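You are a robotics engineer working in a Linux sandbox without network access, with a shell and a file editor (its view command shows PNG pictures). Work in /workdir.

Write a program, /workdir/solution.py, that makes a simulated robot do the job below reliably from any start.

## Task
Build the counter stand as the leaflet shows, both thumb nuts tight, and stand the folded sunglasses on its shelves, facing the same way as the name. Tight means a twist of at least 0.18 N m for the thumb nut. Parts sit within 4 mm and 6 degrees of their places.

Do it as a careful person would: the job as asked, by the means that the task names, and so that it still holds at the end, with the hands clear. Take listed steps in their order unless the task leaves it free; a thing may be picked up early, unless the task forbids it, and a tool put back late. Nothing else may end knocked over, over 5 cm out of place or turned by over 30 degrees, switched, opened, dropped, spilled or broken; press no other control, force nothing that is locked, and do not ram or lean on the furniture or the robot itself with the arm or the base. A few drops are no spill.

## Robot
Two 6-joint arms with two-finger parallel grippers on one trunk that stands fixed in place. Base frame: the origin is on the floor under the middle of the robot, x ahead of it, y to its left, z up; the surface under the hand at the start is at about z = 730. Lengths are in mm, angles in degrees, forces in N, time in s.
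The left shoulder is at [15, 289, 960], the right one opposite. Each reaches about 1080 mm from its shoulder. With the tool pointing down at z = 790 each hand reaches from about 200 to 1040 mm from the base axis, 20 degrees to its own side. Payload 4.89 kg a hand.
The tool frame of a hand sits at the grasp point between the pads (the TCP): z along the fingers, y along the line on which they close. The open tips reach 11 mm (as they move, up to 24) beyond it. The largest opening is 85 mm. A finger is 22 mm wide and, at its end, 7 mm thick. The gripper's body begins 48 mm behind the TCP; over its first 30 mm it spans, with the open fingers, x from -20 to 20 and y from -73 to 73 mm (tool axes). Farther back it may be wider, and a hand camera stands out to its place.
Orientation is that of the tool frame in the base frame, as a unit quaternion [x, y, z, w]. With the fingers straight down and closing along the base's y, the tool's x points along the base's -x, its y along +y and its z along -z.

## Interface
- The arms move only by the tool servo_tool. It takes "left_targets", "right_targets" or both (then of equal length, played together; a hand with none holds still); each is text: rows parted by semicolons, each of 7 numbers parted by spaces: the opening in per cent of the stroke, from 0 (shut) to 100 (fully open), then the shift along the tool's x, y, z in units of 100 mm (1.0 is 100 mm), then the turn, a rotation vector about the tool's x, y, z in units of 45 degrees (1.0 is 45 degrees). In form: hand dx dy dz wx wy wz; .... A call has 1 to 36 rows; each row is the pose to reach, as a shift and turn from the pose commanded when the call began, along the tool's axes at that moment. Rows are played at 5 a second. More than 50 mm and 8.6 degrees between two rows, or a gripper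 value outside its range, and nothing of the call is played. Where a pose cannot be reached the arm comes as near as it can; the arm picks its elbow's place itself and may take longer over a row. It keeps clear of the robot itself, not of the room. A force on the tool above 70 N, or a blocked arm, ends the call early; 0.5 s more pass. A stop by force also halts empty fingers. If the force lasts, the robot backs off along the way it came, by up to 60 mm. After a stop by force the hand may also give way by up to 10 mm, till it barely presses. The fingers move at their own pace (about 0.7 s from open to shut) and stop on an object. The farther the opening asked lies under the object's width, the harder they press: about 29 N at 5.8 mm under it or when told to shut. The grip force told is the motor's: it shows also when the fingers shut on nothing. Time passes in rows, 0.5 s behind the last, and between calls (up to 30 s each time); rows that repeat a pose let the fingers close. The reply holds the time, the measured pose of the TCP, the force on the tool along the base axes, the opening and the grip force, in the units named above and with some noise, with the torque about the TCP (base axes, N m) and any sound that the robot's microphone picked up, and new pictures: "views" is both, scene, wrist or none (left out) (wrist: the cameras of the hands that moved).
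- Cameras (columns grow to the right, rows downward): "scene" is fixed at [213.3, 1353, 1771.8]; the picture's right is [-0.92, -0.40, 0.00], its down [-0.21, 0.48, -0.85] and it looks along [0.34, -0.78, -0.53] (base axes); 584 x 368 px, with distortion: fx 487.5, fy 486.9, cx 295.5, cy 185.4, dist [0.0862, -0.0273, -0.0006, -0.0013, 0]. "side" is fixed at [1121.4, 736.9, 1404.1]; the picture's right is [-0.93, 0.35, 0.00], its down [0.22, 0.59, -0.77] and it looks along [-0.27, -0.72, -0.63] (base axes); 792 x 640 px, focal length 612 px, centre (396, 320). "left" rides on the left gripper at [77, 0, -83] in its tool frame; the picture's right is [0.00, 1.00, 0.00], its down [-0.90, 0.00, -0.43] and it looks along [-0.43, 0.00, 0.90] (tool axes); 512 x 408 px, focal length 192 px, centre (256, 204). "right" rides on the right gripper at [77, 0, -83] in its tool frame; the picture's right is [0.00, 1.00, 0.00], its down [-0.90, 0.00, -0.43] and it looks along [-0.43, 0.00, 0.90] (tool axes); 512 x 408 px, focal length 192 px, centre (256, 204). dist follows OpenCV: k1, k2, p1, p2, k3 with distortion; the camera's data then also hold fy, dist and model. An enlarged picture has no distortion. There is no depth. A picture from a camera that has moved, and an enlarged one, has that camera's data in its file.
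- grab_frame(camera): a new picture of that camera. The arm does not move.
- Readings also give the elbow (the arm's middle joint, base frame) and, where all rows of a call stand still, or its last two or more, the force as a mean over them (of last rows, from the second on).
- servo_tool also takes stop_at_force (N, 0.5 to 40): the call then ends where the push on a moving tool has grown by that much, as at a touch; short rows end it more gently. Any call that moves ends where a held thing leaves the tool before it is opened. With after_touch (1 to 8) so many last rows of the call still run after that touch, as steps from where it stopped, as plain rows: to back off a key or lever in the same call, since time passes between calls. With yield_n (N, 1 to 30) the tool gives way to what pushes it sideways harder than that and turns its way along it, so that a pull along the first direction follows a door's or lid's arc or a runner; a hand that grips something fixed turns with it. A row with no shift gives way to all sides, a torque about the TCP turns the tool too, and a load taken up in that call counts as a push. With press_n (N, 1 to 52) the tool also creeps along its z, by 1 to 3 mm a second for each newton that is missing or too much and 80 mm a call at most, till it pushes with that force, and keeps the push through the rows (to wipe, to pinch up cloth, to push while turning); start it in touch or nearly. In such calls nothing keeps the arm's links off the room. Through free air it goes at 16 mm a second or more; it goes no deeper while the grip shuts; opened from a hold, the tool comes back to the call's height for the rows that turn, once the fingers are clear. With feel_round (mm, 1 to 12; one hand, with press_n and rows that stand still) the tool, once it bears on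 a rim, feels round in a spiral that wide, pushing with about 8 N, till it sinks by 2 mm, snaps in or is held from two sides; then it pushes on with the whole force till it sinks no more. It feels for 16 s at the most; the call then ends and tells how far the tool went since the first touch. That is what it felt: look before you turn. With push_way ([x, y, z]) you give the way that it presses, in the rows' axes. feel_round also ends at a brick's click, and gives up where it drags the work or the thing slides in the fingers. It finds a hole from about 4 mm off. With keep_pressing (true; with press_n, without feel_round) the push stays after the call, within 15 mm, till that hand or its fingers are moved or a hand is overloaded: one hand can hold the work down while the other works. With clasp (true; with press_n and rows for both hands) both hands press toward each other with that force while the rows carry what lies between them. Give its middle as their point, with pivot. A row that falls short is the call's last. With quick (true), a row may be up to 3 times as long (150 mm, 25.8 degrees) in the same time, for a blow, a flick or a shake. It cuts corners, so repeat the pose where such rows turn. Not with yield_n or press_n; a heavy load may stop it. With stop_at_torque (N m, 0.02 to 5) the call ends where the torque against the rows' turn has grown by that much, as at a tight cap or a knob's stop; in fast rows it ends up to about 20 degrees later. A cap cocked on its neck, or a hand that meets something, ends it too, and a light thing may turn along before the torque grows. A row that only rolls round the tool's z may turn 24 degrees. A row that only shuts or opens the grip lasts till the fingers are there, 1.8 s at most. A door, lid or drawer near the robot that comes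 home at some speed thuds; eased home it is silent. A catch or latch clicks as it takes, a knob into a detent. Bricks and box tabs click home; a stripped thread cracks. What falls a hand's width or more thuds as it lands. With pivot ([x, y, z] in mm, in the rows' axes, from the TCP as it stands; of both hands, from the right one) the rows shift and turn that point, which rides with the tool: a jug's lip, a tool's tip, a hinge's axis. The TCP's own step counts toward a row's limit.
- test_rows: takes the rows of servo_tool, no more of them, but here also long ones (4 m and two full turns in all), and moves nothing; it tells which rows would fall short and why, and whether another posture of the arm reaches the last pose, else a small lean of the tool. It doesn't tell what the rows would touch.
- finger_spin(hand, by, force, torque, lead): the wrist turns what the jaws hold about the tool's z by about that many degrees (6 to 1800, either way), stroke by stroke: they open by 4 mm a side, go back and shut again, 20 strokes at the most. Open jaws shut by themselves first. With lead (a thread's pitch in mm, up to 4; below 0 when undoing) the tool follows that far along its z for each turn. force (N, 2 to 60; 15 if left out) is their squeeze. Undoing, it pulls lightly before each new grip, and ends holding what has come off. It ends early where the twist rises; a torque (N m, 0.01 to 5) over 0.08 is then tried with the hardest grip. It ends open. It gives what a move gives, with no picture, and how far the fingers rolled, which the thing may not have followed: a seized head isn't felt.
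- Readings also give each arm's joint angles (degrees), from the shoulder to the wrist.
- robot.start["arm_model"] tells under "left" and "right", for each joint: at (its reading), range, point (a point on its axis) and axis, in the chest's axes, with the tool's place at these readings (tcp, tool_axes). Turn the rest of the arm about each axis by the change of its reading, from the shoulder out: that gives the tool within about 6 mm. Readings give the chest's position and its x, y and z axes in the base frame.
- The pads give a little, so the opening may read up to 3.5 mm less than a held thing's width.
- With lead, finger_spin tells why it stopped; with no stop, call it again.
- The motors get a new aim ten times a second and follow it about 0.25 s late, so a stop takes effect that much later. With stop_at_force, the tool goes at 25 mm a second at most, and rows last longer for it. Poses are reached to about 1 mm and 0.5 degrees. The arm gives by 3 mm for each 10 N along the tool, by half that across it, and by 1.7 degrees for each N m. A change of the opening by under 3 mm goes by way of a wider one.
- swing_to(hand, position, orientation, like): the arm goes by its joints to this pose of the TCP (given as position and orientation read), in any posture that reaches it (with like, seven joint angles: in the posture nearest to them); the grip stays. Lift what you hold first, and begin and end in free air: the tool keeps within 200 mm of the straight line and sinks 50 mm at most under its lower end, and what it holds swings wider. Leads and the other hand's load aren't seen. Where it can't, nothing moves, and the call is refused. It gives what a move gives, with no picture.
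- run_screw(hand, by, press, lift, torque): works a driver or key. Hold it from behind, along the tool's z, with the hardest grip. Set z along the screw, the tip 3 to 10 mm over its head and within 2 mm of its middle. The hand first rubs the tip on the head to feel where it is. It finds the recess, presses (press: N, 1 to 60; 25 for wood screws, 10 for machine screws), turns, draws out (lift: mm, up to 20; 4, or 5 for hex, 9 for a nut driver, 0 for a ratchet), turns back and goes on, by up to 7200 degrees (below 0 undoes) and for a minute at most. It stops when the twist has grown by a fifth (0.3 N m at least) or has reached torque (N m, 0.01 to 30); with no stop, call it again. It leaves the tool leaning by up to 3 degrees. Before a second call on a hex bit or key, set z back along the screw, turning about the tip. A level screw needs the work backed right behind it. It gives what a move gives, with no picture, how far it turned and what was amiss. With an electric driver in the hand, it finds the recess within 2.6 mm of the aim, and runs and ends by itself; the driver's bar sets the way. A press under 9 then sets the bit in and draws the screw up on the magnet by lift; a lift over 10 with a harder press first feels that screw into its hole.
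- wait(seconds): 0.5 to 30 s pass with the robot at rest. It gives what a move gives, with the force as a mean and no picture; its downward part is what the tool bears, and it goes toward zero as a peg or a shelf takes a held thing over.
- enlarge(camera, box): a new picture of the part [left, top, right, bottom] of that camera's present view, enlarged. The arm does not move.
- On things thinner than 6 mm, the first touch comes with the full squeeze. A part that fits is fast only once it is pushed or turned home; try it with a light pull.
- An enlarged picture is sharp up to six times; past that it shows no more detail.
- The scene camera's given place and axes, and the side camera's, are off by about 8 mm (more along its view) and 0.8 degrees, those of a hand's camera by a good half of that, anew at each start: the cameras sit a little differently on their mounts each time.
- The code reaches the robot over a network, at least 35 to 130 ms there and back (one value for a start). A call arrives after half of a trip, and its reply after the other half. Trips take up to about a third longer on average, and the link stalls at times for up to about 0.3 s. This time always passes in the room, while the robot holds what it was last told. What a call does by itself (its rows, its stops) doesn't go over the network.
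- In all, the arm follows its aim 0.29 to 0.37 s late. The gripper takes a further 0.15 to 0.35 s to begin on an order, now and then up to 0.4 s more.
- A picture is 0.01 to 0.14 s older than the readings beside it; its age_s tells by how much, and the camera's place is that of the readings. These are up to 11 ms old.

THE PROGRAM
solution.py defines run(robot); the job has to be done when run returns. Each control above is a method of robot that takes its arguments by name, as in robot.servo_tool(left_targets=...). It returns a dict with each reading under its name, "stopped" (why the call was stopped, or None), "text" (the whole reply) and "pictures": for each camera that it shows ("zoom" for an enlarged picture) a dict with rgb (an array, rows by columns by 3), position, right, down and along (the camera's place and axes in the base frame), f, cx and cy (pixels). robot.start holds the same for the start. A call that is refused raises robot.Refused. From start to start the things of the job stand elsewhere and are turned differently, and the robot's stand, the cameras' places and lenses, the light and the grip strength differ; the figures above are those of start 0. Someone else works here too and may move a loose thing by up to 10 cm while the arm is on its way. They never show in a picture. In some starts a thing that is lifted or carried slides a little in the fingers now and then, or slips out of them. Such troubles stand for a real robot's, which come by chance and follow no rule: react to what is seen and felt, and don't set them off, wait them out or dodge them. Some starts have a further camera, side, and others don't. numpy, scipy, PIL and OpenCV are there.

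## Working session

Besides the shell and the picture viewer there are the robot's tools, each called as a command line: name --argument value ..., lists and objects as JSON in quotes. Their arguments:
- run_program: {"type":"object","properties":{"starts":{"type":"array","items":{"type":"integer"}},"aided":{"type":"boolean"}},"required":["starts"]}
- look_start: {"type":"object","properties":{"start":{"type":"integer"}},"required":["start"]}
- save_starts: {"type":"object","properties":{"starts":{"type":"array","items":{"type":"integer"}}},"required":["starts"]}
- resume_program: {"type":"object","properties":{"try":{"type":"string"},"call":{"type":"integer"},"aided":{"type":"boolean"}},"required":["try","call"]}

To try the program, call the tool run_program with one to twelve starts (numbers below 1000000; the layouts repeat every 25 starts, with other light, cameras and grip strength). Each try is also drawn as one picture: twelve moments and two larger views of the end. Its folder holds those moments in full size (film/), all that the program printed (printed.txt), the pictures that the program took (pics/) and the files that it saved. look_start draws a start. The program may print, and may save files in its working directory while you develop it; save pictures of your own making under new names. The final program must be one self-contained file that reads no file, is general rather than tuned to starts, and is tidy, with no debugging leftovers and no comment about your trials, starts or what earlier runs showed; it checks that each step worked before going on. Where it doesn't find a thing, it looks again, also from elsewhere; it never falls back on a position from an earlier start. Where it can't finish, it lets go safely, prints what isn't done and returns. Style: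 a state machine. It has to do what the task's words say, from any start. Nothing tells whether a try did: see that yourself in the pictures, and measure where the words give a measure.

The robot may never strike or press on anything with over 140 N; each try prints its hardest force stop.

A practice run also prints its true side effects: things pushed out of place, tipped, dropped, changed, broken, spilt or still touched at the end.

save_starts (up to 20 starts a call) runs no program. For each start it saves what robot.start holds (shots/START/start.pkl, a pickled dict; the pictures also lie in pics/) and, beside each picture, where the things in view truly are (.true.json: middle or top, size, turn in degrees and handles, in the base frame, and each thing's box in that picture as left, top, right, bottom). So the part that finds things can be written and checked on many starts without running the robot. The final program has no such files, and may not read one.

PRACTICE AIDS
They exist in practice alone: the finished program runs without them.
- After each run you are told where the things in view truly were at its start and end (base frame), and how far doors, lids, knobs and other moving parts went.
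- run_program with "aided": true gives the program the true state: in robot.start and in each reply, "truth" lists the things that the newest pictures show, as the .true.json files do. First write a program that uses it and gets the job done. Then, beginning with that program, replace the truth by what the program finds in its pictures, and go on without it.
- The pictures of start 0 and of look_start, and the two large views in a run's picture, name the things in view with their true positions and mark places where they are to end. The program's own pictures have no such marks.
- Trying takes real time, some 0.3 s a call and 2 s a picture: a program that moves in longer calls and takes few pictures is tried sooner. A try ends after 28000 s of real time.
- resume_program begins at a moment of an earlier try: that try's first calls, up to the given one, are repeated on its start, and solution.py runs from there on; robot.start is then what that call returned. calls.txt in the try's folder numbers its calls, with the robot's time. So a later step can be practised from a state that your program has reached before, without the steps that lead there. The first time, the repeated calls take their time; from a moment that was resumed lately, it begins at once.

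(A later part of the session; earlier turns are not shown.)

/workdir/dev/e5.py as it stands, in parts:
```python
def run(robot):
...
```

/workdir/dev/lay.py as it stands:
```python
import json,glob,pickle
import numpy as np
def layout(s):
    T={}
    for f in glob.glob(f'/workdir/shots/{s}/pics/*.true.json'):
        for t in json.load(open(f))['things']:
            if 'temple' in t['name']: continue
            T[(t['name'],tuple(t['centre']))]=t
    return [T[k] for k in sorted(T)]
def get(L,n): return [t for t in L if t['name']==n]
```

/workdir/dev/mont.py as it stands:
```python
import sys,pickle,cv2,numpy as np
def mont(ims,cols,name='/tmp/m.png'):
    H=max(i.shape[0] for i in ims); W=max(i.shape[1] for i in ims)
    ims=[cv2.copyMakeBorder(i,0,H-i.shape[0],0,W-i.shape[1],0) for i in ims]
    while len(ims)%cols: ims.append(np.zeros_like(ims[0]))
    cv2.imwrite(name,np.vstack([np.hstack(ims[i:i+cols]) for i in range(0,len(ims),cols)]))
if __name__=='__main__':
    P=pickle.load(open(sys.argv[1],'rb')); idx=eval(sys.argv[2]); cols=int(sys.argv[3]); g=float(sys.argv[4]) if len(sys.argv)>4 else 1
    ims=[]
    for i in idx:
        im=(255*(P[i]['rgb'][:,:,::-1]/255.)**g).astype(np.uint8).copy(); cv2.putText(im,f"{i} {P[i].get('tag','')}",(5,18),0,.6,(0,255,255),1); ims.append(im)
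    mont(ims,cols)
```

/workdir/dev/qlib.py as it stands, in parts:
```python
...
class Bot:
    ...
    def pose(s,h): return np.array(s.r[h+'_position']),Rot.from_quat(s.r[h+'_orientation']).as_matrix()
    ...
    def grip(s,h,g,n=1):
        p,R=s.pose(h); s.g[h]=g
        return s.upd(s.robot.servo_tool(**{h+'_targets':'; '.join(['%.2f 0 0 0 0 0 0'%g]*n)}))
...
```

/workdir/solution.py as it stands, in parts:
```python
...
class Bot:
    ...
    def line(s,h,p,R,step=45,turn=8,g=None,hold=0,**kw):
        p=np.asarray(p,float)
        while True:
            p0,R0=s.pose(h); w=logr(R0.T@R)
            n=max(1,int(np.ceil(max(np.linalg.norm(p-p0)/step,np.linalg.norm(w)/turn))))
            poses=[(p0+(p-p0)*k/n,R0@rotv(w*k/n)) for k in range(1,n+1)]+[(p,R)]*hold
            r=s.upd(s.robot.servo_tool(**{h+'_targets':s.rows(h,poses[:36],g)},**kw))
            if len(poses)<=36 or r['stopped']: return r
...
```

```bash
mkdir -p /workdir/src && cd /workdir && cat > src/a_geometry.py <<'E'
"""Builds the counter stand and stands the sunglasses on it.

Lengths are in mm, angles in degrees, forces in N. A frame is a 4 x 4 matrix; a box is the
matrix that maps the cube [-1, 1]^3 onto it. Leading array axes broadcast throughout.
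"""
import itertools
from dataclasses import dataclass, field

import cv2
import numpy as np
from scipy.optimize import least_squares
from scipy.spatial.transform import Rotation

# ---------------------------------------------------------------------------- geometry

X, Y, Z = np.eye(3)
inv = np.linalg.inv


def frame(place=(0, 0, 0), turn=(0, 0, 0)):
    """Frames from places and rotation vectors."""
    place, turn = np.broadcast_arrays(np.asarray(place, float), np.asarray(turn, float))
    axes = Rotation.from_rotvec(np.radians(turn).reshape(-1, 3)).as_matrix()
    out = np.zeros(place.shape[:-1] + (4, 4))
    out[..., :3, :3] = axes.reshape(place.shape[:-1] + (3, 3))
    out[..., :3, 3] = place
    out[..., 3, 3] = 1
    return out


def about(axis, angles):
    return frame(turn=np.multiply.outer(angles, axis))


def along(axis, lengths):
    return frame(np.multiply.outer(lengths, axis))


def frame_of_axes(place, x, y, z):
    out = frame(place)
    out[:3, :3] = Rotation.from_matrix(np.column_stack([x, y, z])).as_matrix()
    return out


def place_of(frames):
    return frames[..., :3, 3]


def turn_of(frames):
    vectors = Rotation.from_matrix(frames[..., :3, :3].reshape(-1, 3, 3)).as_rotvec()
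    return np.degrees(vectors).reshape(frames.shape[:-2] + (3,))


def length(vectors):
    return np.linalg.norm(vectors, axis=-1)


def unit(vectors):
    return vectors / np.maximum(length(vectors), 1e-9)[..., None]


def apart(a, b):
    """Distance and angle between frames."""
    step = inv(a) @ b
    return length(place_of(step)), length(turn_of(step))


def blend(a, b, shares):
    """Frames on the straight way from a to b."""
    step = inv(a) @ b
    return a @ frame(np.multiply.outer(shares, place_of(step)), np.multiply.outer(shares, turn_of(step)))


def carry(frames, points):
    """Points (n x 3) taken out of each of the frames."""
    return points @ np.swapaxes(frames[..., :3, :3], -1, -2) + frames[..., None, :3, 3]


def box(*spans):
    """A box from its span along each axis: (low, high), or half its size about zero."""
    low, high = np.array([s if np.ndim(s) else (-s, s) for s in spans], float).T
    out = np.diag([*(high - low) / 2, 1.0])
    out[:3, 3] = (low + high) / 2
    return out


def bar(start, end, half_width, half_thickness):
    """A box between two points (y, z), half_width wide along x."""
    dy, dz = np.subtract(end, start)
    lie = frame((0, *start), X * np.degrees(np.arctan2(dz, dy)))
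    return lie @ box(half_width, (0, np.hypot(dy, dz)), half_thickness)


def clearance(groups, obstacles, enough=30.0):
    """The least gap between each group of boxes and the obstacles, at most `enough`."""
    shape, groups = groups.shape[:-3], groups.reshape((-1,) + groups.shape[-3:])
    least = np.full(len(groups), float(enough))
    if not len(groups) or not len(obstacles):
        return least.reshape(shape)
    middle, extent = place_of(groups), np.abs(groups[..., :3, :3]).sum(-1) + enough
    for obstacle in obstacles:
        spread = np.abs(obstacle[:3, :3]).sum(-1)
        group, member = np.nonzero((np.abs(middle - obstacle[:3, 3]) < extent + spread).all(-1))
        if len(group):
            np.minimum.at(least, group, gap(groups[group, member], obstacle))
    return least.reshape(shape)


def gap(boxes, other):
    """The gaps between boxes and one other box, by separating axes (below zero: overlap)."""
    half = length(other[:3, :3].T)
    axes = other[:3, :3] / half
    offset = (place_of(boxes) - other[:3, 3]) @ axes
    edges = np.swapaxes(boxes[:, :3, :3], 1, 2) @ axes
    own = unit(edges)
    fixed = np.broadcast_to(np.eye(3), own.shape)
    normals = np.concatenate([own, fixed, unit(np.cross(own[:, :, None], fixed[:, None])).reshape(-1, 9, 3)], 1)
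    gaps = (np.abs(normals @ offset[..., None])[..., 0] - np.abs(normals) @ half
            - np.abs(normals @ np.swapaxes(edges, 1, 2)).sum(-1))
    return np.where(length(normals) > 0.5, gaps, -np.inf).max(1)


def hidden(eyes, points, boxes, slack=0.8):
    """Whether boxes lie between each eye and the points, ending over `slack` short of them."""
    rays = eyes[..., None, :] - points
    starts = points + slack * unit(rays)
    blocked = np.zeros(rays.shape[:-1], bool)
    for inverse in inv(boxes):
        origin, way = carry(inverse, starts), rays @ inverse[:3, :3].T
        way = np.where(np.abs(way) < 1e-9, 1e-9, way)
        low, high = (-1 - origin) / way, (1 - origin) / way
        enter, leave = np.minimum(low, high).max(-1), np.maximum(low, high).min(-1)
        blocked |= np.maximum(enter, 0) < np.minimum(leave, 1)
    return blocked


E
cat > src/c_arm.py <<'E'
# ---------------------------------------------------------------------------- the arms

UPPER_ARM, FOREARM, WRIST_OFFSET, WRIST_LINK, HAND_LENGTH = 425.0, 392.0, 134.0, 100.0, 242.0
JOINT_LOW = np.array([-120, -70, 12, -55, 18, -170])
JOINT_HIGH = np.array([120, 105, 155, 262, 162, 170])
STROKE = 85.0
CAMERA_MOUNT = frame_of_axes((77, 0, -83), Y, (-0.9027, 0, -0.4303), (-0.4303, 0, 0.9027))
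TRUNK = np.array([box((-150, 170), 520, (880, 970)), box((-100, 120), 110, (0, 900))])


def finger_reach(opening):
    """How far the finger tips stand beyond the TCP."""
    return np.sqrt(57.15 ** 2 - (opening / 2 - 5.5) ** 2) - 32.85


def gripper_boxes(opening):
    """The gripper in the tool frame; the two pads come first."""
    y, tip = opening / 2, finger_reach(opening)
    knuckle = (57 + 0.07 * opening, -63 - 0.28 * opening)
    finger = np.array([box(11, (y, y + 7), (tip - 38, tip)),
                       bar((y + 7, tip - 24), (y + 24, tip - 51), 13, 5),
                       box(14, (y + 1, y + 30), (tip - 57, tip - 40)),
                       bar((y + 25, tip - 51), knuckle, 14, 7),
                       bar((13, -77), (y + 7, tip - 46), 20, 6)])
    fingers = np.stack([finger, about(Z, 180) @ finger], 1).reshape(-1, 4, 4)
    body = [box(20, 63, (-92, -62)), box(38, 42, (-150, -78)), box((-56, -30), 18, (-124, -84)),
            box((37, 75), 8, (-130, -102)), CAMERA_MOUNT @ box(15, 15, (-30, -3))]
    return np.concatenate([fingers, body])


class Arm:
    """One arm: its kinematics, its readings and the pose that it was last told."""

    def __init__(self, name, start):
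        self.name = name
        self.side = 1 if name == "left" else -1
        chest = np.round(start["chest position"])
        self.base = chest + start["arm_model"][name]["point"][0]
        self.camera_error = np.zeros(6)
        self.offsets = []
        self.load = None
        self.read(start)
        self.command = self.tool
        self.opening = STROKE

    def read(self, reply):
        def value(key):
            return np.array(reply[f"{self.name}_{key}"], float)

        self.reading = frame(value("position"), np.degrees(Rotation.from_quat(value("orientation")).as_rotvec()))
        self.joints = np.delete(value("joint angles"), 2)
        self.width, self.force, self.torque = float(value("gripper_width")), value("force"), value("torque")

    @property
    def tool(self):
        """The measured tool frame, made to agree with the places that the hand camera reports."""
        return frame(np.mean(self.offsets[-12:], 0) if self.offsets else (0, 0, 0)) @ self.reading

    def solve(self, tools):
        """Joint angles for tool frames, and their distance from the limits (below zero: out of reach)."""
        x, z = tools[..., :3, 0], tools[..., :3, 2]
        wrist = place_of(tools) - HAND_LENGTH * z - self.base
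        radius = np.maximum(length(wrist[..., :2]), WRIST_OFFSET + 1)
        heading = np.arctan2(wrist[..., 1], wrist[..., 0]) + self.side * np.arcsin(WRIST_OFFSET / radius)
        ahead = np.stack([np.cos(heading), np.sin(heading), 0 * heading], -1)
        bend = np.arccos(np.clip(-self.side * (z * np.cross(Z, ahead)).sum(-1), -1, 1))
        pitch = np.arctan2(-z[..., 2], (z * ahead).sum(-1))
        link = np.sin(pitch)[..., None] * ahead + np.cos(pitch)[..., None] * Z
        rest = wrist - WRIST_LINK * link
        out, up = (rest * ahead).sum(-1), rest[..., 2]
        cosine = (out ** 2 + up ** 2 - UPPER_ARM ** 2 - FOREARM ** 2) / (2 * UPPER_ARM * FOREARM)
        elbow = np.arccos(np.clip(cosine, -1, 1))
        shoulder = np.arctan2(out, up) - np.arctan2(FOREARM * np.sin(elbow), UPPER_ARM + FOREARM * np.cos(elbow))
        roll = np.arctan2(self.side * (np.cross(link, x) * z).sum(-1), -(link * x).sum(-1))
        joints = np.degrees(np.stack([-self.side * heading, shoulder, elbow,
                                      shoulder + elbow + np.pi / 2 - pitch, bend, roll], -1))
        return joints, np.minimum(joints - JOINT_LOW, JOINT_HIGH - joints).min(-1)

    def links(self, joints):
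        """The tool frames for joint angles, and the boxes of the arm's links."""
        q, s = np.moveaxis(joints, -1, 0), self.side
        upper = frame(self.base) @ about(Z, -s * q[0]) @ about(Y, q[1])
        fore = upper @ along(Z, UPPER_ARM) @ about(Y, q[2])
        wrist = fore @ along(Z, FOREARM) @ about(Y, 90 - q[3])
        hand = wrist @ frame((0, -s * WRIST_OFFSET, WRIST_LINK)) @ about(Z, s * (q[4] - 90)) @ about(Y, 90)
        tools = hand @ about(Z, -s * q[5]) @ along(Z, HAND_LENGTH)
        inward = along(Y, -s * WRIST_OFFSET)
        boxes = [upper @ inward @ box(62, 68, (-60, UPPER_ARM + 60)), fore @ box(62, 68, 62),
                 fore @ box(46, 52, (0, FOREARM + 46)), wrist @ box(46, 75, 46),
                 wrist @ inward @ box(44, 52, (-62, 60)), hand @ box(44, 44, (-62, 95))]
        return tools, np.stack(boxes, -3)

    def boxes(self, joints, hand_boxes):
        """The boxes of the arm's links and of what rides on its tool frame."""
        tools, links = self.links(joints)
        return np.concatenate([links, tools[..., None, :, :] @ hand_boxes], -3)

    def body(self):
        """The boxes of the arm and its gripper as they stand."""
        return self.boxes(self.solve(self.tool)[0], gripper_boxes(np.clip(self.width, 0, STROKE)))


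E
cat > build.sh <<'E'
#!/bin/bash
# usage: build.sh [extra files appended] -> /workdir/solution.py
cd /workdir; cat src/[a-z]_*.py "$@" > solution.py
E
chmod +x build.sh; cat src/a_geometry.py src/c_arm.py > /tmp/core.py
cat > dev/t1.py <<'E'
import sys,pickle; sys.path[:0]=['/tmp','/workdir/dev']
from core import *
from mont import mont
st=pickle.load(open('/workdir/shots/0/start.pkl','rb'))
A={h:Arm(h,st) for h in('left','right')}
for h,a in A.items():
    print(a.solve(a.tool),a.joints,apart(a.links(a.joints)[0],a.tool))
    q=np.random.uniform(JOINT_LOW,JOINT_HIGH,(1000,6)); T=a.links(q)[0]; q2,s=a.solve(T); print((np.abs(q2-q).max(1)<1e-4).mean())
E_=[(i,j) for i in range(8) for j in range(i) if bin(i^j).count('1')==1]
C=np.array(list(itertools.product((-1,1),repeat=3)),float)
def drawb(pic,B,k=2,g=.5):
    im=cv2.resize((255*(pic['rgb'][:,:,::-1]/255.)**g).astype(np.uint8),None,fx=k,fy=k,interpolation=cv2.INTER_CUBIC)
    Tc=frame_of_axes(pic['position'],pic['right'],pic['down'],pic['along'])
    for b in B:
        P=carry(inv(Tc)@b,C)
        if P[:,2].min()<5: continue
        uv=(P[:,:2]/P[:,2:]*pic['f']+[pic['cx'],pic['cy']])*k
        for i,j in E_: cv2.line(im,tuple(uv[i].astype(int)),tuple(uv[j].astype(int)),(0,255,0),1,cv2.LINE_AA)
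    return im
if __name__=='__main__':
  P=pickle.load(open('/workdir/runs/008_start0/pics.pkl','rb'))
  t,R=P[2]['other']; T=frame_of_axes(t,*R.T)
  ims=[drawb(P[2],T@gripper_boxes(25.5),1.6)]
  a=A['right']; ims.append(drawb(P[3],a.boxes(a.solve(T)[0],gripper_boxes(25.5)),1.6))
  ims.append(drawb(st['pictures']['side'],np.concatenate([A[h].body() for h in A]+[TRUNK]),1))
  ims.append(drawb(st['pictures']['left'],A['left'].body(),1.6))
  mont(ims,2)
E
python3 dev/t1.py
```

```text
(array([ 18.97079309,  12.59984835,  96.20582081, 108.80566915,
        90.        ,  18.97079309]), np.float64(58.79417919479582)) [ 19.   12.6  96.2 108.8  90.   19. ] (np.float64(0.2948213557741997), np.float64(3.713599277498505e-15))
0.612
(array([-14.96444632,   5.68529562, 100.5976625 , 106.28295812,
        90.        , -14.96444632]), np.float64(54.40233749810359)) [-15.    5.7 100.6 106.3  90.  -15. ] (np.float64(0.3792401072726006), np.float64(7.301989919703651e-15))
0.593
```

View /tmp/m.png

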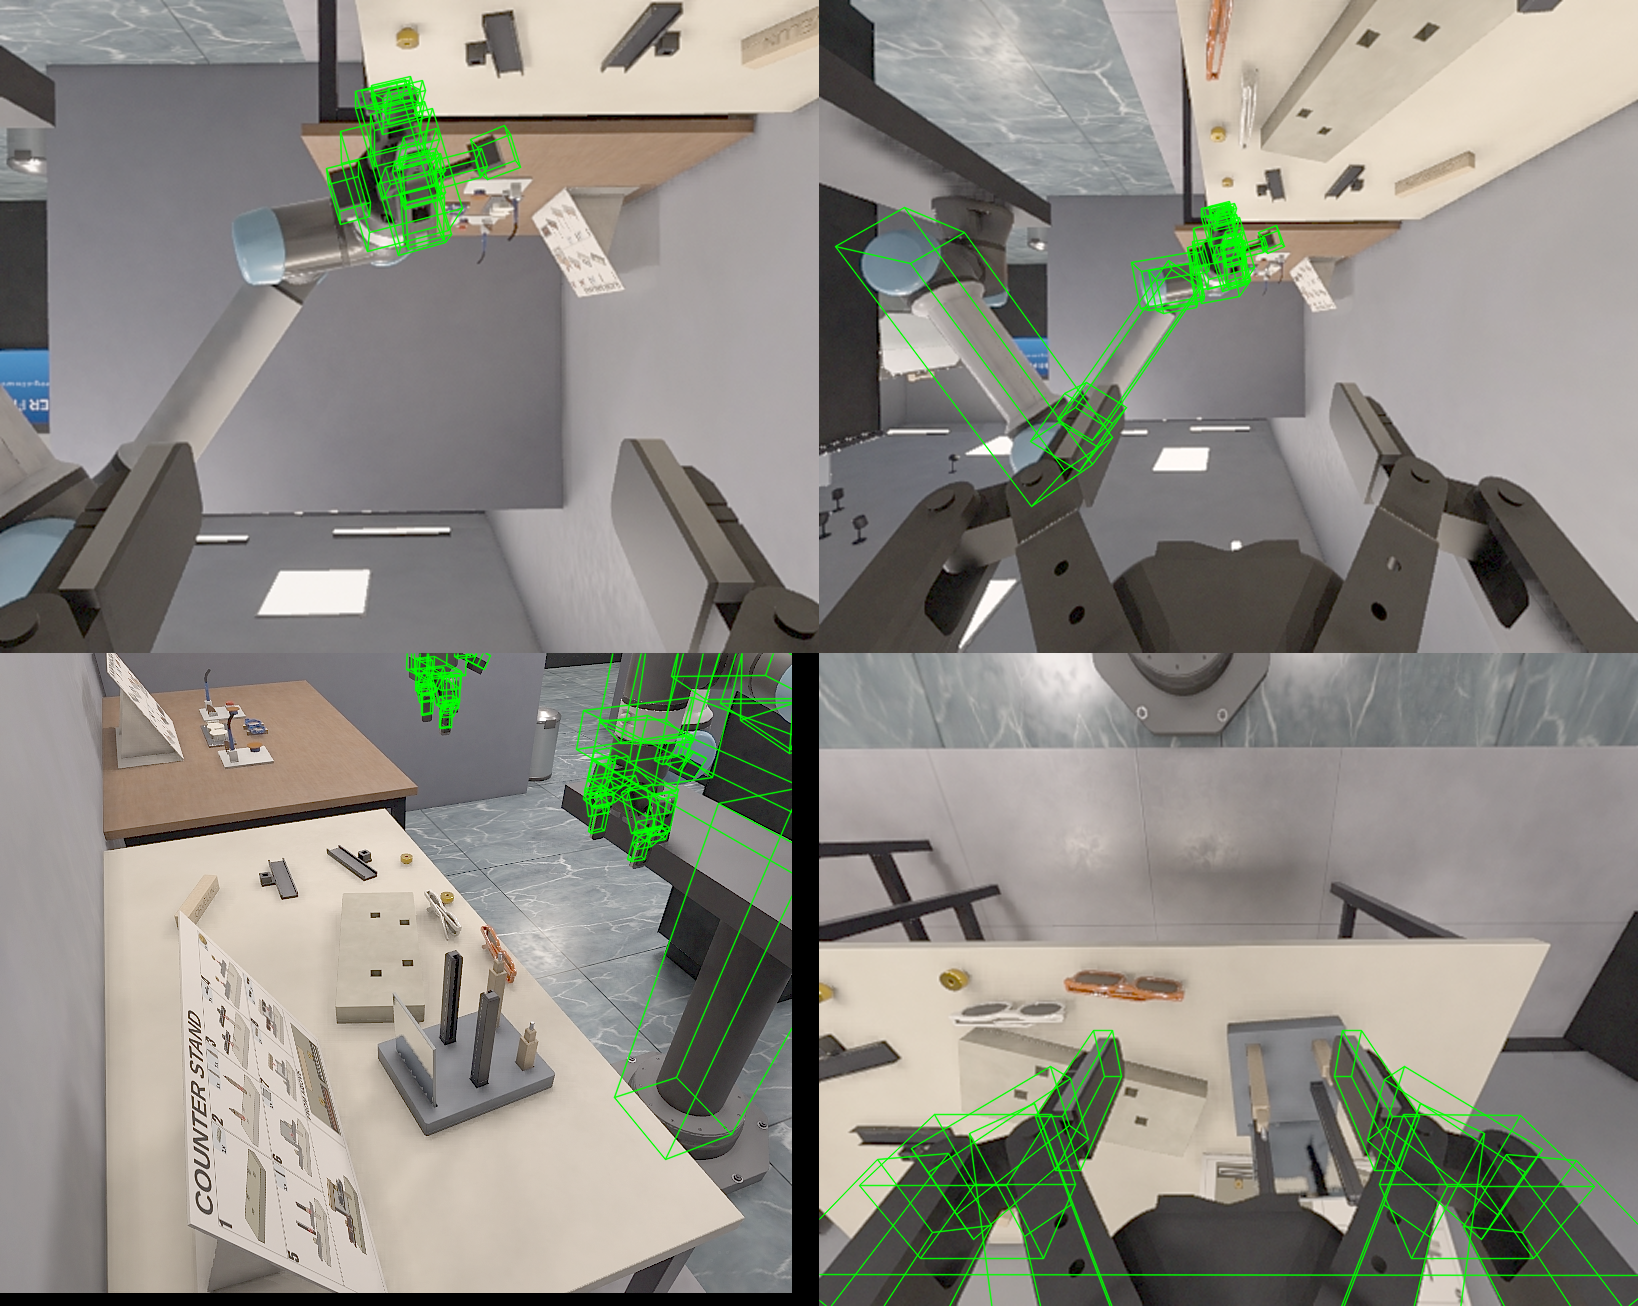

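```bash
cd /workdir && python3 - <<'E'
import re
s=open('src/c_arm.py').read()
s=s.replace("TRUNK = np.array([box((-150, 170), 520, (880, 970)), box((-100, 120), 110, (0, 900))])","TRUNK = box((-150, 150), 520, (0, 820))")
s=s.replace("body = [box(20, 63, (-92, -62)), box(38, 42, (-150, -78)), box((-56, -30), 18, (-124, -84)),\n            box((37, 75), 8, (-130, -102)), CAMERA_MOUNT @ box(15, 15, (-30, -3))]","body = [box(20, 63, (-92, -62)), box(31, 36, (-80, -60)), box(38, 42, (-150, -78)),\n            box((-56, -30), 18, (-124, -84)), box((37, 75), 8, (-130, -102)), CAMERA_MOUNT @ box(15, 15, (-30, -3))]")
open('src/c_arm.py','w').write(s)
E
python3 dev/mont.py runs/006_start0/pics.pkl 'range(13,27) if 0 else [14,15,17,18,19,10,11,12,9]' 3 0.6; python3 - <<'E'
import pickle
P=pickle.load(open('/workdir/runs/006_start0/pics.pkl','rb')); print([(i,p['tag']) for i,p in enumerate(P)])
E
```

```text
[(0, 'foot'), (1, 'foot'), (2, 'foot'), (3, 'foot'), (4, 'shelf'), (5, 'shelf'), (6, 'shelf'), (7, 'shelf2'), (8, 'nut'), (9, 'nut'), (10, 'white'), (11, 'white'), (12, 'white'), (13, 'orange'), (14, 'board'), (15, 'board'), (16, 'block'), (17, 'short'), (18, 'upr'), (19, 'mirror')]
```

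View /tmp/m.png

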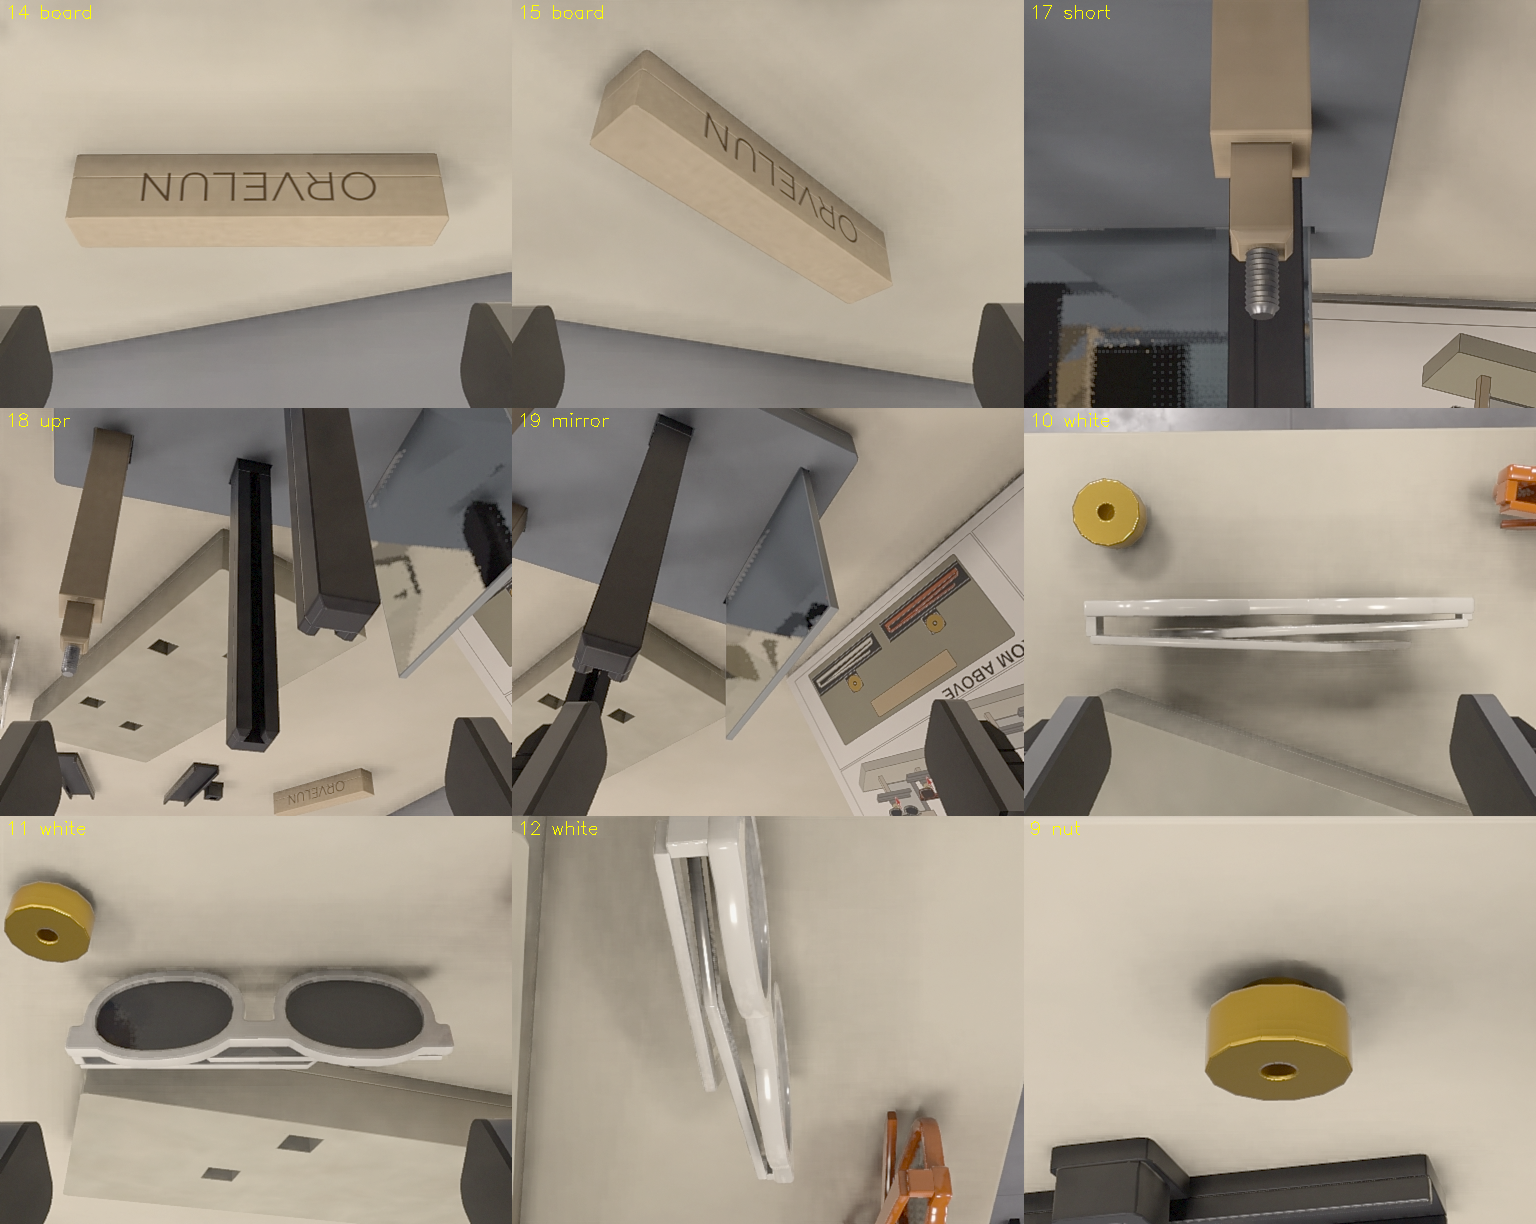

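```bash
cd /workdir && rm -f src/c_arm.py.bak && mv src/c_arm.py src/b_arm.py && cat > src/c_parts.py <<'E'
# ---------------------------------------------------------------------------- the parts
# Each part's frame has its origin at the bottom, z up and the front towards -y.

PICK_SLACK, RELEASE_SLACK = 18.0, 10.0


@dataclass
class Grip:
    """A way to hold a part: the tool frame in the part's frame."""
    tool: np.ndarray
    width: float
    cost: float = 0.0


def grips_across(axis, width, spots, bites, cost=0.0):
    """Grips that close along `axis` on the spots, from all round, with the tips `bites` past them."""
    start = frame_of_axes((0, 0, 0), np.cross(axis, -Z), axis, -Z)
    return [Grip(frame(spot) @ start @ about(Y, lean) @ about(Z, roll) @ along(Z, bite - finger_reach(width)),
                 width, cost + extra + 0.04 * (max(bites) - bite))
            for spot, extra in spots for lean in range(-180, 180, 15) for roll in (0, 180) for bite in bites]


def prism(across, span, sides):
    """Boxes whose union is a regular prism about z, `across` wide over its flats."""
    slab = box(across / 2, across / 2 * np.tan(np.pi / sides), span)
    return list(about(Z, np.arange(sides // 2) * 360 / sides) @ slab)


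def inside(points, boxes):
    if not len(boxes):
        return np.zeros(len(points), bool)
    return (np.abs(carry(inv(boxes), points)) < 1).all(-1).any(0)


def outline(solids, hollows, spacing):
    """Points on the edges of the solids less the hollows, and the edges' directions there."""
    points, tangents = [], []
    for shape, axis in itertools.product([*solids, *hollows], range(3)):
        way, first, second = np.roll(shape[:3, :3].T, -axis, 0)
        count = int(np.ceil(2 * length(way) / spacing))
        line = shape[:3, 3] + np.outer((np.arange(count) + 0.5) / count * 2 - 1, way)
        corners = [a * first + b * second for a in (-1, 1) for b in (-1, 1)]
        probes = [0.2 * (a * unit(first) + b * unit(second)) for a in (-1, 1) for b in (-1, 1)]
        for corner in corners:
            filled = sum(inside(line + corner + p, solids) & ~inside(line + corner + p, hollows) for p in probes)
            points.append((line + corner)[filled % 2 == 1])
            tangents.append(np.tile(unit(way), (len(points[-1]), 1)))
    return np.concatenate(points), np.concatenate(tangents)


class Shape:
    """What is known of one kind of thing: its solids, its edges and the ways to hold it."""

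    def __init__(self, solids, hollows=(), hull=None, grips=(), symmetry=1, spacing=4.0, curves=None):
        self.solids = np.array(solids)
        self.hull = self.solids if hull is None else np.array(hull)
        self.points, self.tangents = curves or outline(self.solids, np.array(hollows), spacing)
        self.turns = about(Z, np.arange(symmetry) * 360 / symmetry)
        corners = carry(self.hull, np.array(list(itertools.product((-1, 1), repeat=3)))).reshape(-1, 3)
        self.corners = corners
        self.middle = (corners.min(0) + corners.max(0)) / 2
        self.grips = [grip for grip in grips if self.admits(grip)]

    def admits(self, grip):
        opened = grip.tool @ along(Z, [0, -20])[:, None] @ gripper_boxes(min(grip.width + PICK_SLACK, STROKE))
        return (clearance(opened, self.hull, 2).min() > 1
                and clearance(grip.tool @ gripper_boxes(grip.width)[2:], self.hull, 2) > 0.5)


def post(height):
    spots = [((0, 0, height - 14), 0), ((0, 0, height - 30), 0.15)] + [((0, 0, 60), 0.5)] * (height > 100)
    tenon = [((0, 0, height + 10), 0)]
    grips = [grip for axis in (X, Y) for grip in
             grips_across(axis, 18, spots, [10]) + grips_across(axis, 10.6, tenon, [6], 1.0)]
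    stud = box(2.4, 2.4, (height + 17, height + 31))
    body = [box(9, 9, (0, height)), box(5.3, 5.3, (height, height + 18))]
    return Shape(body, hull=body + [stud], grips=grips, symmetry=4, spacing=3)


def upright():
    spots = [((0, 0, 162), 0), ((0, 0, 140), 0.2), ((0, 0, 105), 0.6)]
    sides = [box((2.5, 9), span, (0, 178)) for span in ((-9, -2.6), (2.6, 9))]
    return Shape([box((-9, 2.5), 9, (0, 178)), *sides], hull=[box(9, 9, (0, 178))],
                 grips=grips_across(Y, 18, spots, [10]) + grips_across(X, 18, spots, [10], 0.1))


def shelf():
    lips = [box(79, span, (6, 12)) for span in ((-54, -50.5), (-21.5, -18))]
    solids = [box(12, 12, (0, 20)), box(13.3, (-18, 12), (0, 6)), box(79, (-54, -18), (0, 6)), *lips]
    grips = (grips_across(X, 24, [((0, 0, 14), 0)], [2, 6])
             + grips_across(Y, 66, [((0, -21, 8), 0)], [-1, 2, 5], 0.3)
             + grips_across(Y, 36, [((x, -36, 8), 0) for x in (-60, -36, 36, 60)], [-1, 2, 5], 3.0))
    return Shape(solids, [box(5.5, 5.5, (-1, 21))], grips=grips, spacing=3)


def nut():
    return Shape(prism(27.3, (5, 16), 14) + prism(19, (0, 5), 8), prism(6, (-1, 17), 8),
                 hull=[box(13.6, 13.6, (5, 16)), box(9, 9, (0, 5))],
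                 grips=grips_across(Y, 27.3, [((0, 0, 10.5), 0)], [1, 4, 7]), symmetry=14)


def mirror():
    spots = [((0, 0, 116), 0)] + [((x, 0, 116), 0.3) for x in (-22, 22)] + [
        ((x, 0, z), 0.8) for x in (-44, 44) for z in (116, 70)]
    return Shape([box(58.5, 2, (0, 130))], grips=grips_across(Y, 4, spots, [10]))


def board():
    spots = [((x, 0, 19), abs(x) / 50) for x in (-62, -30, 0, 30, 62)]
    return Shape([box(80, 14, (0, 32))], grips=grips_across(Y, 28, spots, [2, 10]))


def sunglasses():
    angles = np.radians(np.arange(0, 360, 9))
    ring, way = np.c_[np.cos(angles), 0 * angles, np.sin(angles)], np.c_[-np.sin(angles), 0 * angles, np.cos(angles)]
    rims = [((x, -3, 21.5) + ring * size, unit(way * size)) for x in (-36, 36) for size in ((30, 0, 21.5), (26, 0, 17.5))]
    ends = outline(np.array([box((64, 71.5), (-3, 11), (27, 37)), box((-71.5, -64), (-3, 7), (27, 37))]), [], 3)
    curves = tuple(np.concatenate(part) for part in zip(*rims, ends))
    spots = [((x, 6.5, 32), abs(x) / 100) for x in (-36, 0, 36)]
    return Shape([box(60, (-2, 3), (6, 37))], hull=[box(71.5, (-3, 16), (27, 43)), box(66, (-3, 16), (0, 27))],
                 grips=grips_across(Y, 19, spots, [10]), curves=curves)


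def socket_block(size, holes):
    """A slab with square holes."""
    return Shape([box(size[0] / 2, size[1] / 2, (0, size[2]))],
                 [frame((x, y, size[2])) @ box(9.2, 9.2, 1) for x, y in holes], spacing=4.6)


FOOT_HOLES = np.array([(-88, -6), (88, -6), (-62, 48), (62, 48)], float)
FOOT_HEIGHT = 36.0
FOOT = socket_block((340, 140, FOOT_HEIGHT), FOOT_HOLES)
BLOCK = socket_block((160, 204, 26), [(-45, -71.5), (45, -71.5), (-45, 3.5), (45, 3.5)])
EASEL = Shape([about(X, -32) @ box(205, (-2, 60), (0, 315))])
SHORT_POST, LONG_POST, UPRIGHT, SHELF, NUT = post(70), post(125), upright(), shelf(), nut()
MIRROR, BOARD, GLASSES = mirror(), board(), sunglasses()


@dataclass(eq=False)
class Thing:
    name: str
    shape: Shape
    pose: np.ndarray

    @property
    def hull(self):
        return self.pose @ self.shape.hull


E
cat > dev/off.py <<'E'
import sys,pickle,time,glob,importlib; sys.path[:0]=['/tmp','/workdir/dev']
import subprocess; subprocess.run('cat /workdir/src/[a-z]_*.py > /tmp/core.py',shell=True)
t0=time.time()
from core import *
print('import %.1f'%(time.time()-t0))
import core
from lay import layout,get
np.set_printoptions(precision=2,suppress=True,linewidth=170)
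def tpose(t):
    T=frame([*t['centre'][:2],t['foot_top_z'][0]],[0,0,t['yaw']])
    return T@frame((0,21,0)) if 'shelf' in t['name'] else T
SH={'concrete foot':FOOT,'drilled block':BLOCK,'grooved upright':UPRIGHT,'long maple post':LONG_POST,'short maple post':SHORT_POST,'mirror panel':MIRROR,'name board':BOARD,'sample sunglasses':GLASSES,'small shelf':SHELF,'thumb nut':NUT}
NM={'concrete foot':'foot','drilled block':'block','grooved upright':'upright','long maple post':'long post','short maple post':'short post','mirror panel':'mirror','name board':'board','small shelf':'shelf','thumb nut':'nut'}
def from_truth(L):
    return [Thing(NM.get(t['name']) or ('orange glasses' if t['size'][2]==44 else 'white glasses'),SH[t['name']],tpose(t)) for t in L if t['name'] in SH]
def things(s):
    W=from_truth(layout(s))
    if not any(t.name=='block' for t in W):
        lp=[t for t in W if t.name=='long post'][0]; W.append(Thing('block',BLOCK,lp.pose@frame((-45,71.5,-6))))
    return W
def start(s): return pickle.load(open(f'/workdir/shots/{s}/start.pkl','rb'))
if __name__=='__main__':
    for n in 'FOOT BLOCK SHORT_POST LONG_POST UPRIGHT SHELF NUT MIRROR BOARD GLASSES'.split():
        S=getattr(core,n); print(n,len(S.points),len(S.grips))
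    for s in range(25):
        W=things(s); print(s,len(W),' '.join('%s(%d,%d|%d)'%(t.name[:3],*t.pose[:2,3],turn_of(t.pose)[2]) for t in W if t.name in('foot','block','board','shelf','nut','orange glasses','white glasses')))
E
python3 dev/off.py
```

```text
import 5.7
FOOT 516 0
BLOCK 408 0
SHORT_POST 200 240
LONG_POST 272 276
UPRIGHT 408 200
SHELF 667 570
NUT 176 144
MIRROR 256 186
BOARD 220 298
GLASSES 252 84
0 14 foo(832,-104|71) blo(808,196|-86) boa(1116,-389|-117) ora(639,-13|-98) whi(677,-167|-89) she(739,-465|105) she(969,-441|-91) nut(637,-238|-61) nut(654,-422|-154)
1 14 foo(877,-65|96) boa(1092,-254|-130) ora(643,37|-86) whi(686,-95|-87) she(767,-411|-131) she(926,-370|66) nut(703,-214|-103) nut(750,61|-53) blo(874,338|-78)
2 14 foo(830,-75|107) blo(761,243|-66) boa(1067,-334|-157) ora(631,-69|-87) whi(669,-244|-84) she(771,-500|-43) she(917,-379|-89) nut(729,-334|173) nut(816,-345|69)
3 14 foo(852,-107|-89) boa(1049,-285|4) whi(665,-204|-121) ora(703,-25|-104) she(762,-445|-175) she(1010,-112|39) nut(745,-242|127) nut(841,-333|-107) blo(845,238|-94)
4 14 foo(882,-177|-2) boa(1100,-356|126) ora(631,-112|-87) whi(683,-198|-89) she(803,-367|-82) she(963,-431|-109) nut(663,-327|-103) nut(707,-498|-26) blo(831,196|-98)
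5 14 foo(851,-104|-91) boa(1041,-467|-68) ora(637,-70|-77) whi(660,-223|-114) she(777,-338|-8) she(1061,-268|-176) nut(651,-468|11) nut(746,-159|174) blo(828,185|-87)
6 14 foo(882,-125|-100) blo(747,228|-92) boa(1038,-437|-9) ora(724,43|-61) whi(731,-262|-97) she(794,-438|-76) she(917,-430|-94) nut(642,-173|157) nut(733,-147|-175)
7 14 foo(839,-2|-94) boa(1065,-163|73) whi(663,-91|-70) ora(703,115|-109) she(719,-362|112) she(952,-374|-76) nut(740,-482|-160) nut(793,-212|-115) blo(886,317|-76)
8 14 foo(848,-50|-89) boa(1031,-134|23) whi(649,-166|-109) ora(706,23|-78) she(758,-404|69) she(924,-333|66) nut(731,-259|134) nut(741,-92|70) blo(805,227|-94)
9 14 foo(852,-65|91) boa(1049,-80|-91) whi(686,-263|-87) ora(710,33|-83) she(885,-392|-36) she(1020,-241|174) nut(652,-428|-132) nut(744,-205|153) blo(847,239|-75)
10 14 foo(811,-24|-81) blo(839,298|-72) boa(1038,-386|-107) whi(653,-101|-75) ora(669,80|-77) she(869,-377|148) she(960,-76|105) nut(704,-343|154) nut(755,-263|-9)
11 14 foo(812,-32|-83) boa(984,-288|8) ora(646,100|-92) whi(692,-139|-100) she(846,-413|8) she(1063,-91|-138) nut(630,-72|-176) nut(642,-304|52) blo(744,316|-105)
12 14 foo(846,35|-89) blo(784,342|-70) boa(1103,-280|-55) whi(636,-98|-94) ora(697,101|-109) she(731,-274|71) she(958,-303|-96) nut(640,-319|-57) nut(866,-365|94)
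13 14 foo(852,-59|-91) boa(1037,-149|72) whi(664,-154|-103) ora(714,-53|-86) she(749,-458|-4) she(1069,-397|-111) nut(723,-366|132) nut(840,-333|-179) blo(850,248|-66)
14 14 foo(836,-34|80) boa(1032,-299|-85) ora(664,87|-80) whi(706,-146|-85) she(798,-384|-107) she(1039,-45|-59) nut(682,-440|-27) nut(916,-264|154) blo(843,270|-73)
15 14 foo(893,-100|-78) blo(766,240|-92) boa(1099,-220|-156) whi(678,-145|-130) ora(733,62|-77) she(782,-428|-58) she(971,-419|-105) nut(673,-311|138) nut(725,-268|-15)
16 14 foo(822,32|-100) boa(1022,-82|-64) ora(658,61|-58) whi(675,-116|-77) she(844,-281|-86) she(1046,-237|-19) nut(673,-244|36) nut(883,-437|-109) blo(811,354|-107)
17 14 foo(938,-152|177) boa(1078,-375|-89) ora(644,-11|-102) whi(679,-246|-81) she(769,-474|89) she(961,-399|-77) nut(708,-497|-26) nut(728,-201|39) blo(842,90|-64)
18 14 foo(865,-101|-94) boa(1023,-403|-127) whi(654,-237|-80) ora(681,18|-85) she(779,-552|-100) she(1069,-198|-4) nut(721,-304|9) nut(731,-75|54) blo(880,249|-98)
19 14 foo(825,22|-91) boa(921,-334|127) whi(669,-126|-127) ora(699,84|-97) she(997,-76|12) she(1026,-292|89) nut(640,147|-128) nut(788,-266|-107) blo(765,352|-114)
20 14 foo(842,-26|-91) blo(769,336|-62) boa(1009,-194|124) ora(635,68|-87) whi(677,-12|-84) she(756,-378|78) she(982,-5|87) nut(649,-266|174) nut(734,21|91)
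21 14 foo(859,-79|-91) boa(800,-534|-43) ora(671,-4|-76) whi(742,-313|-94) she(837,-348|92) she(1045,-145|14) nut(681,-314|48) nut(749,-181|154) blo(862,253|-78)
22 14 foo(827,-128|89) boa(968,-367|-89) whi(695,-146|-117) ora(715,58|-100) she(891,-412|-100) she(1074,-217|84) nut(637,4|-43) nut(676,-422|-107) blo(887,227|-128)
23 14 foo(833,-170|-94) boa(1044,-300|177) ora(679,-42|-122) whi(710,-282|-83) she(671,-601|84) she(765,-428|-14) nut(642,-252|-82) nut(1002,-523|41) blo(841,134|-87)
24 14 foo(811,-22|-82) boa(1099,-254|78) whi(678,-158|-91) ora(683,18|-94) she(806,-338|-100) she(943,-358|-77) nut(633,2|43) nut(648,-479|-92) blo(862,291|-100)
```

```bash
cd /workdir && cat > src/e_plan.py <<'E'
# ---------------------------------------------------------------------------- planning

STAND_OFF = 85.0


def grown(boxes, margin):
    out = boxes.copy()
    out[..., :3, :3] *= 1 + margin / np.linalg.norm(boxes[..., :3, :3], axis=-2, keepdims=True)
    return out


def hand_boxes(opening):
    """The gripper, with a margin round all but its pads."""
    boxes = gripper_boxes(min(opening, STROKE))
    return np.concatenate([boxes[:2], grown(boxes[2:], 3)])


def visit_costs(arm, poses, grips, obstacles, rise, slack=PICK_SLACK):
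    """What it costs the arm to take a part from, or leave it at, each pose by each grip (inf: it can't)."""
    tools = poses[:, None] @ np.array([grip.tool for grip in grips])
    widths = np.array([grip.width for grip in grips])
    stages = [(tools, 0), (along(Z, rise) @ tools, 0)]
    stages += [(tools @ along(Z, -back), slack) for back in (0, 25, 55, STAND_OFF)]
    joints, margins = arm.solve(np.array([stage for stage, _ in stages]))
    margin = np.where(np.ptp(joints[..., 5], axis=0) < 90, margins.min(0), -1)
    room = np.where(margin > 0, 10.0, -1.0)
    for (_, extra), stage in zip(stages, joints):
        for width in np.unique(widths):
            open_ = (room > 1.2) & (widths == width)
            if open_.any():
                boxes = arm.boxes(stage[open_], hand_boxes(width + extra))
                room[open_] = np.minimum(room[open_], clearance(boxes, obstacles, 10))
    lean = np.degrees(np.arccos(np.clip(-tools[..., 2, 2], -1, 1)))
    costs = 0.6 * (lean / 60) ** 2 + 1.5 * np.maximum(0, 1 - margin / 20) ** 2 + 0.5 * (1 - room / 10) ** 2
    return np.where(room > 1.2, costs, np.inf)


E
cat > dev/t2.py <<'E'
from off import *
STEPS=[('short post',(-88,-6,8),0,30,40),('long post',(88,-6,8),0,30,40),('shelf',(-88,-6,78),0,15,43),('shelf',(88,-6,133),0,15,43),
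('nut',(-88,-6,98),0,15,22),('nut',(88,-6,153),0,15,22),('upright',(-62,48,8),0,30,40),('upright',(62,48,8),180,30,40),('mirror',(0,48,36),0,30,160),('board',(0,48,172),0,15,25),
('orange glasses',(-88,-48.5,84),0,15,20),('white glasses',(88,-48.5,139),0,15,20)]
for s in eval(sys.argv[1]):
    W=things(s); st=start(s); A=[Arm(h,st) for h in('left','right')]; foot=[t for t in W if t.name=='foot'][0]
    fixed=np.array([box((500,1400),900,(600,730)),TRUNK]); left=[t for t in W]
    out=[];t0=time.time()
    for name,p,yaw,r1,r2 in STEPS:
        goal=foot.pose@frame(p,(0,0,yaw)); best=None
        for th in [t for t in left if t.name==name]:
            ob=np.concatenate([fixed]+[t.hull for t in W if t is not th]); S=th.shape; gc=np.array([g.cost for g in S.grips]); res=[]
            for a in A:
                pk=visit_costs(a,th.pose@(S.turns if S is NUT else np.eye(4)[None]),S.grips,ob,r1).min(0)
                pl=visit_costs(a,goal@S.turns,S.grips,ob,r2,RELEASE_SLACK).min(0)
                res.append(((pk+pl+gc).min(),pk.min(),(pl+gc).min()))
            res=np.array(res)
            if best is None or res[:,0].min()<best[1][:,0].min(): best=(th,res)
        th,res=best; left.remove(th); th.pose=goal
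        c=res[:,0].min()
        out.append('%s%.1f'%('LR'[res[:,0].argmin()],c) if c<99 else '[%s pk %s pl %s]'%(name,''.join(h for h,v in zip('LR',res[:,1]) if v<99),''.join(h for h,v in zip('LR',res[:,2]) if v<99)))
    print(s,' '.join(out),'%.1fs'%(time.time()-t0),flush=True)
E
cd dev; python3 t2.py 'range(25)'
```

```text
import 7.4
0 R0.1 L0.1 R0.1 R0.8 R0.2 R0.4 L0.2 L0.2 [mirror pk L pl LR] [board pk  pl LR] R0.4 R0.4 3.5s
1 L0.7 L0.1 R0.1 R0.3 R0.4 R0.4 L0.3 L0.1 [mirror pk L pl LR] [board pk R pl LR] R1.3 R1.9 3.1s
2 R0.1 L0.0 R0.1 R1.0 R0.2 R0.4 L0.3 L0.0 L0.1 R0.5 R0.7 R1.5 4.5s
3 L0.1 R0.3 R0.3 R3.4 R0.4 R0.3 L0.4 R0.7 [mirror pk L pl R] [board pk R pl LR] L0.4 R0.4 4.1s
4 L0.2 R0.1 R0.1 R2.4 R0.2 R0.4 R0.3 L2.0 [mirror pk LR pl R] [board pk  pl LR] R0.4 [white glasses pk  pl R] 3.8s
5 L0.1 R0.1 R0.3 R1.3 R0.4 R0.4 L0.4 R0.4 [mirror pk L pl R] [board pk R pl LR] L0.4 R0.4 3.4s
6 L0.1 R0.0 R0.3 R0.1 R0.4 R0.2 R0.7 R0.1 [mirror pk LR pl R] [board pk R pl R] R0.4 R0.4 3.6s
7 L0.0 L0.1 R0.3 R0.1 R0.4 R0.2 L0.2 L0.4 [mirror pk L pl R] [board pk  pl LR] L0.4 R0.4 3.6s
8 L0.1 R0.1 R0.5 R0.4 R0.4 R0.5 L0.2 R0.3 [mirror pk LR pl ] [board pk R pl LR] L0.4 R0.4 4.2s
9 R0.3 L0.1 R0.1 [shelf pk R pl LR] R0.2 R0.4 L0.2 L0.1 [mirror pk L pl LR] [board pk  pl LR] R0.4 R0.7 4.3s
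10 L0.0 L0.1 R0.1 [shelf pk  pl LR] R0.4 R0.2 L0.1 L0.3 L0.4 [board pk  pl LR] L0.7 R0.4 4.0s
11 L0.0 L0.1 R0.1 R3.8 L0.2 R0.2 L0.1 L0.3 L0.4 [board pk R pl LR] R0.4 R0.4 4.7s
12 L0.0 L0.1 R0.5 R0.6 L0.4 R0.4 L0.2 L0.4 [mirror pk L pl ] [board pk  pl LR] L0.4 R0.4 3.3s
13 L0.0 R0.2 R0.3 R0.6 R0.4 R0.2 L0.4 R0.8 [mirror pk L pl ] [board pk R pl LR] L0.4 R0.4 3.3s
14 L0.1 L0.1 R0.3 [shelf pk  pl LR] R0.2 R0.4 L0.1 L0.0 L1.9 [board pk  pl LR] R0.4 R1.2 3.2s
15 L0.1 R0.1 R0.3 R0.3 R0.4 R0.4 L0.6 R0.4 [mirror pk LR pl ] [board pk R pl L] L0.4 R0.4 3.5s
16 L0.0 L0.1 R0.6 [shelf pk R pl LR] L0.4 R0.2 L0.2 L0.2 [mirror pk L pl R] [board pk  pl LR] L0.4 L0.6 3.9s
17 R0.3 R0.0 R1.4 R0.5 R0.9 R0.2 [upright pk LR pl R] R1.1 [mirror pk L pl R] [board pk  pl LR] R1.0 R0.4 2.6s
18 L0.1 R0.3 R0.3 R3.6 R0.4 R0.2 L0.4 L1.1 [mirror pk  pl R] R0.4 L0.4 R0.4 3.1s
19 L0.1 L0.1 [shelf pk R pl LR] [shelf pk R pl LR] L0.2 R0.2 L0.1 L0.3 L1.2 R0.4 L0.8 R0.4 3.4s
20 L0.1 L0.1 R0.3 [shelf pk L pl LR] L0.2 R0.2 L0.2 L0.4 [mirror pk L pl R] [board pk  pl LR] L0.4 R0.4 3.9s
21 L0.1 R0.3 R0.5 R3.5 R0.4 R0.2 L0.4 L0.8 [mirror pk L pl ] R1.1 L0.4 R0.4 3.1s
22 L0.7 L0.1 R0.6 [shelf pk  pl LR] R0.2 R0.4 L0.3 L0.1 L0.4 R1.0 R0.4 L1.5 3.3s
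23 L0.1 R0.1 R0.1 R0.3 R0.2 R0.4 L0.4 R0.3 [mirror pk L pl R] R0.8 R0.4 [white glasses pk  pl LR] 3.5s
24 L0.1 L0.1 R0.2 R0.1 L0.2 R0.2 L0.1 L0.3 [mirror pk L pl LR] [board pk  pl LR] R1.0 R0.4 3.6s
```

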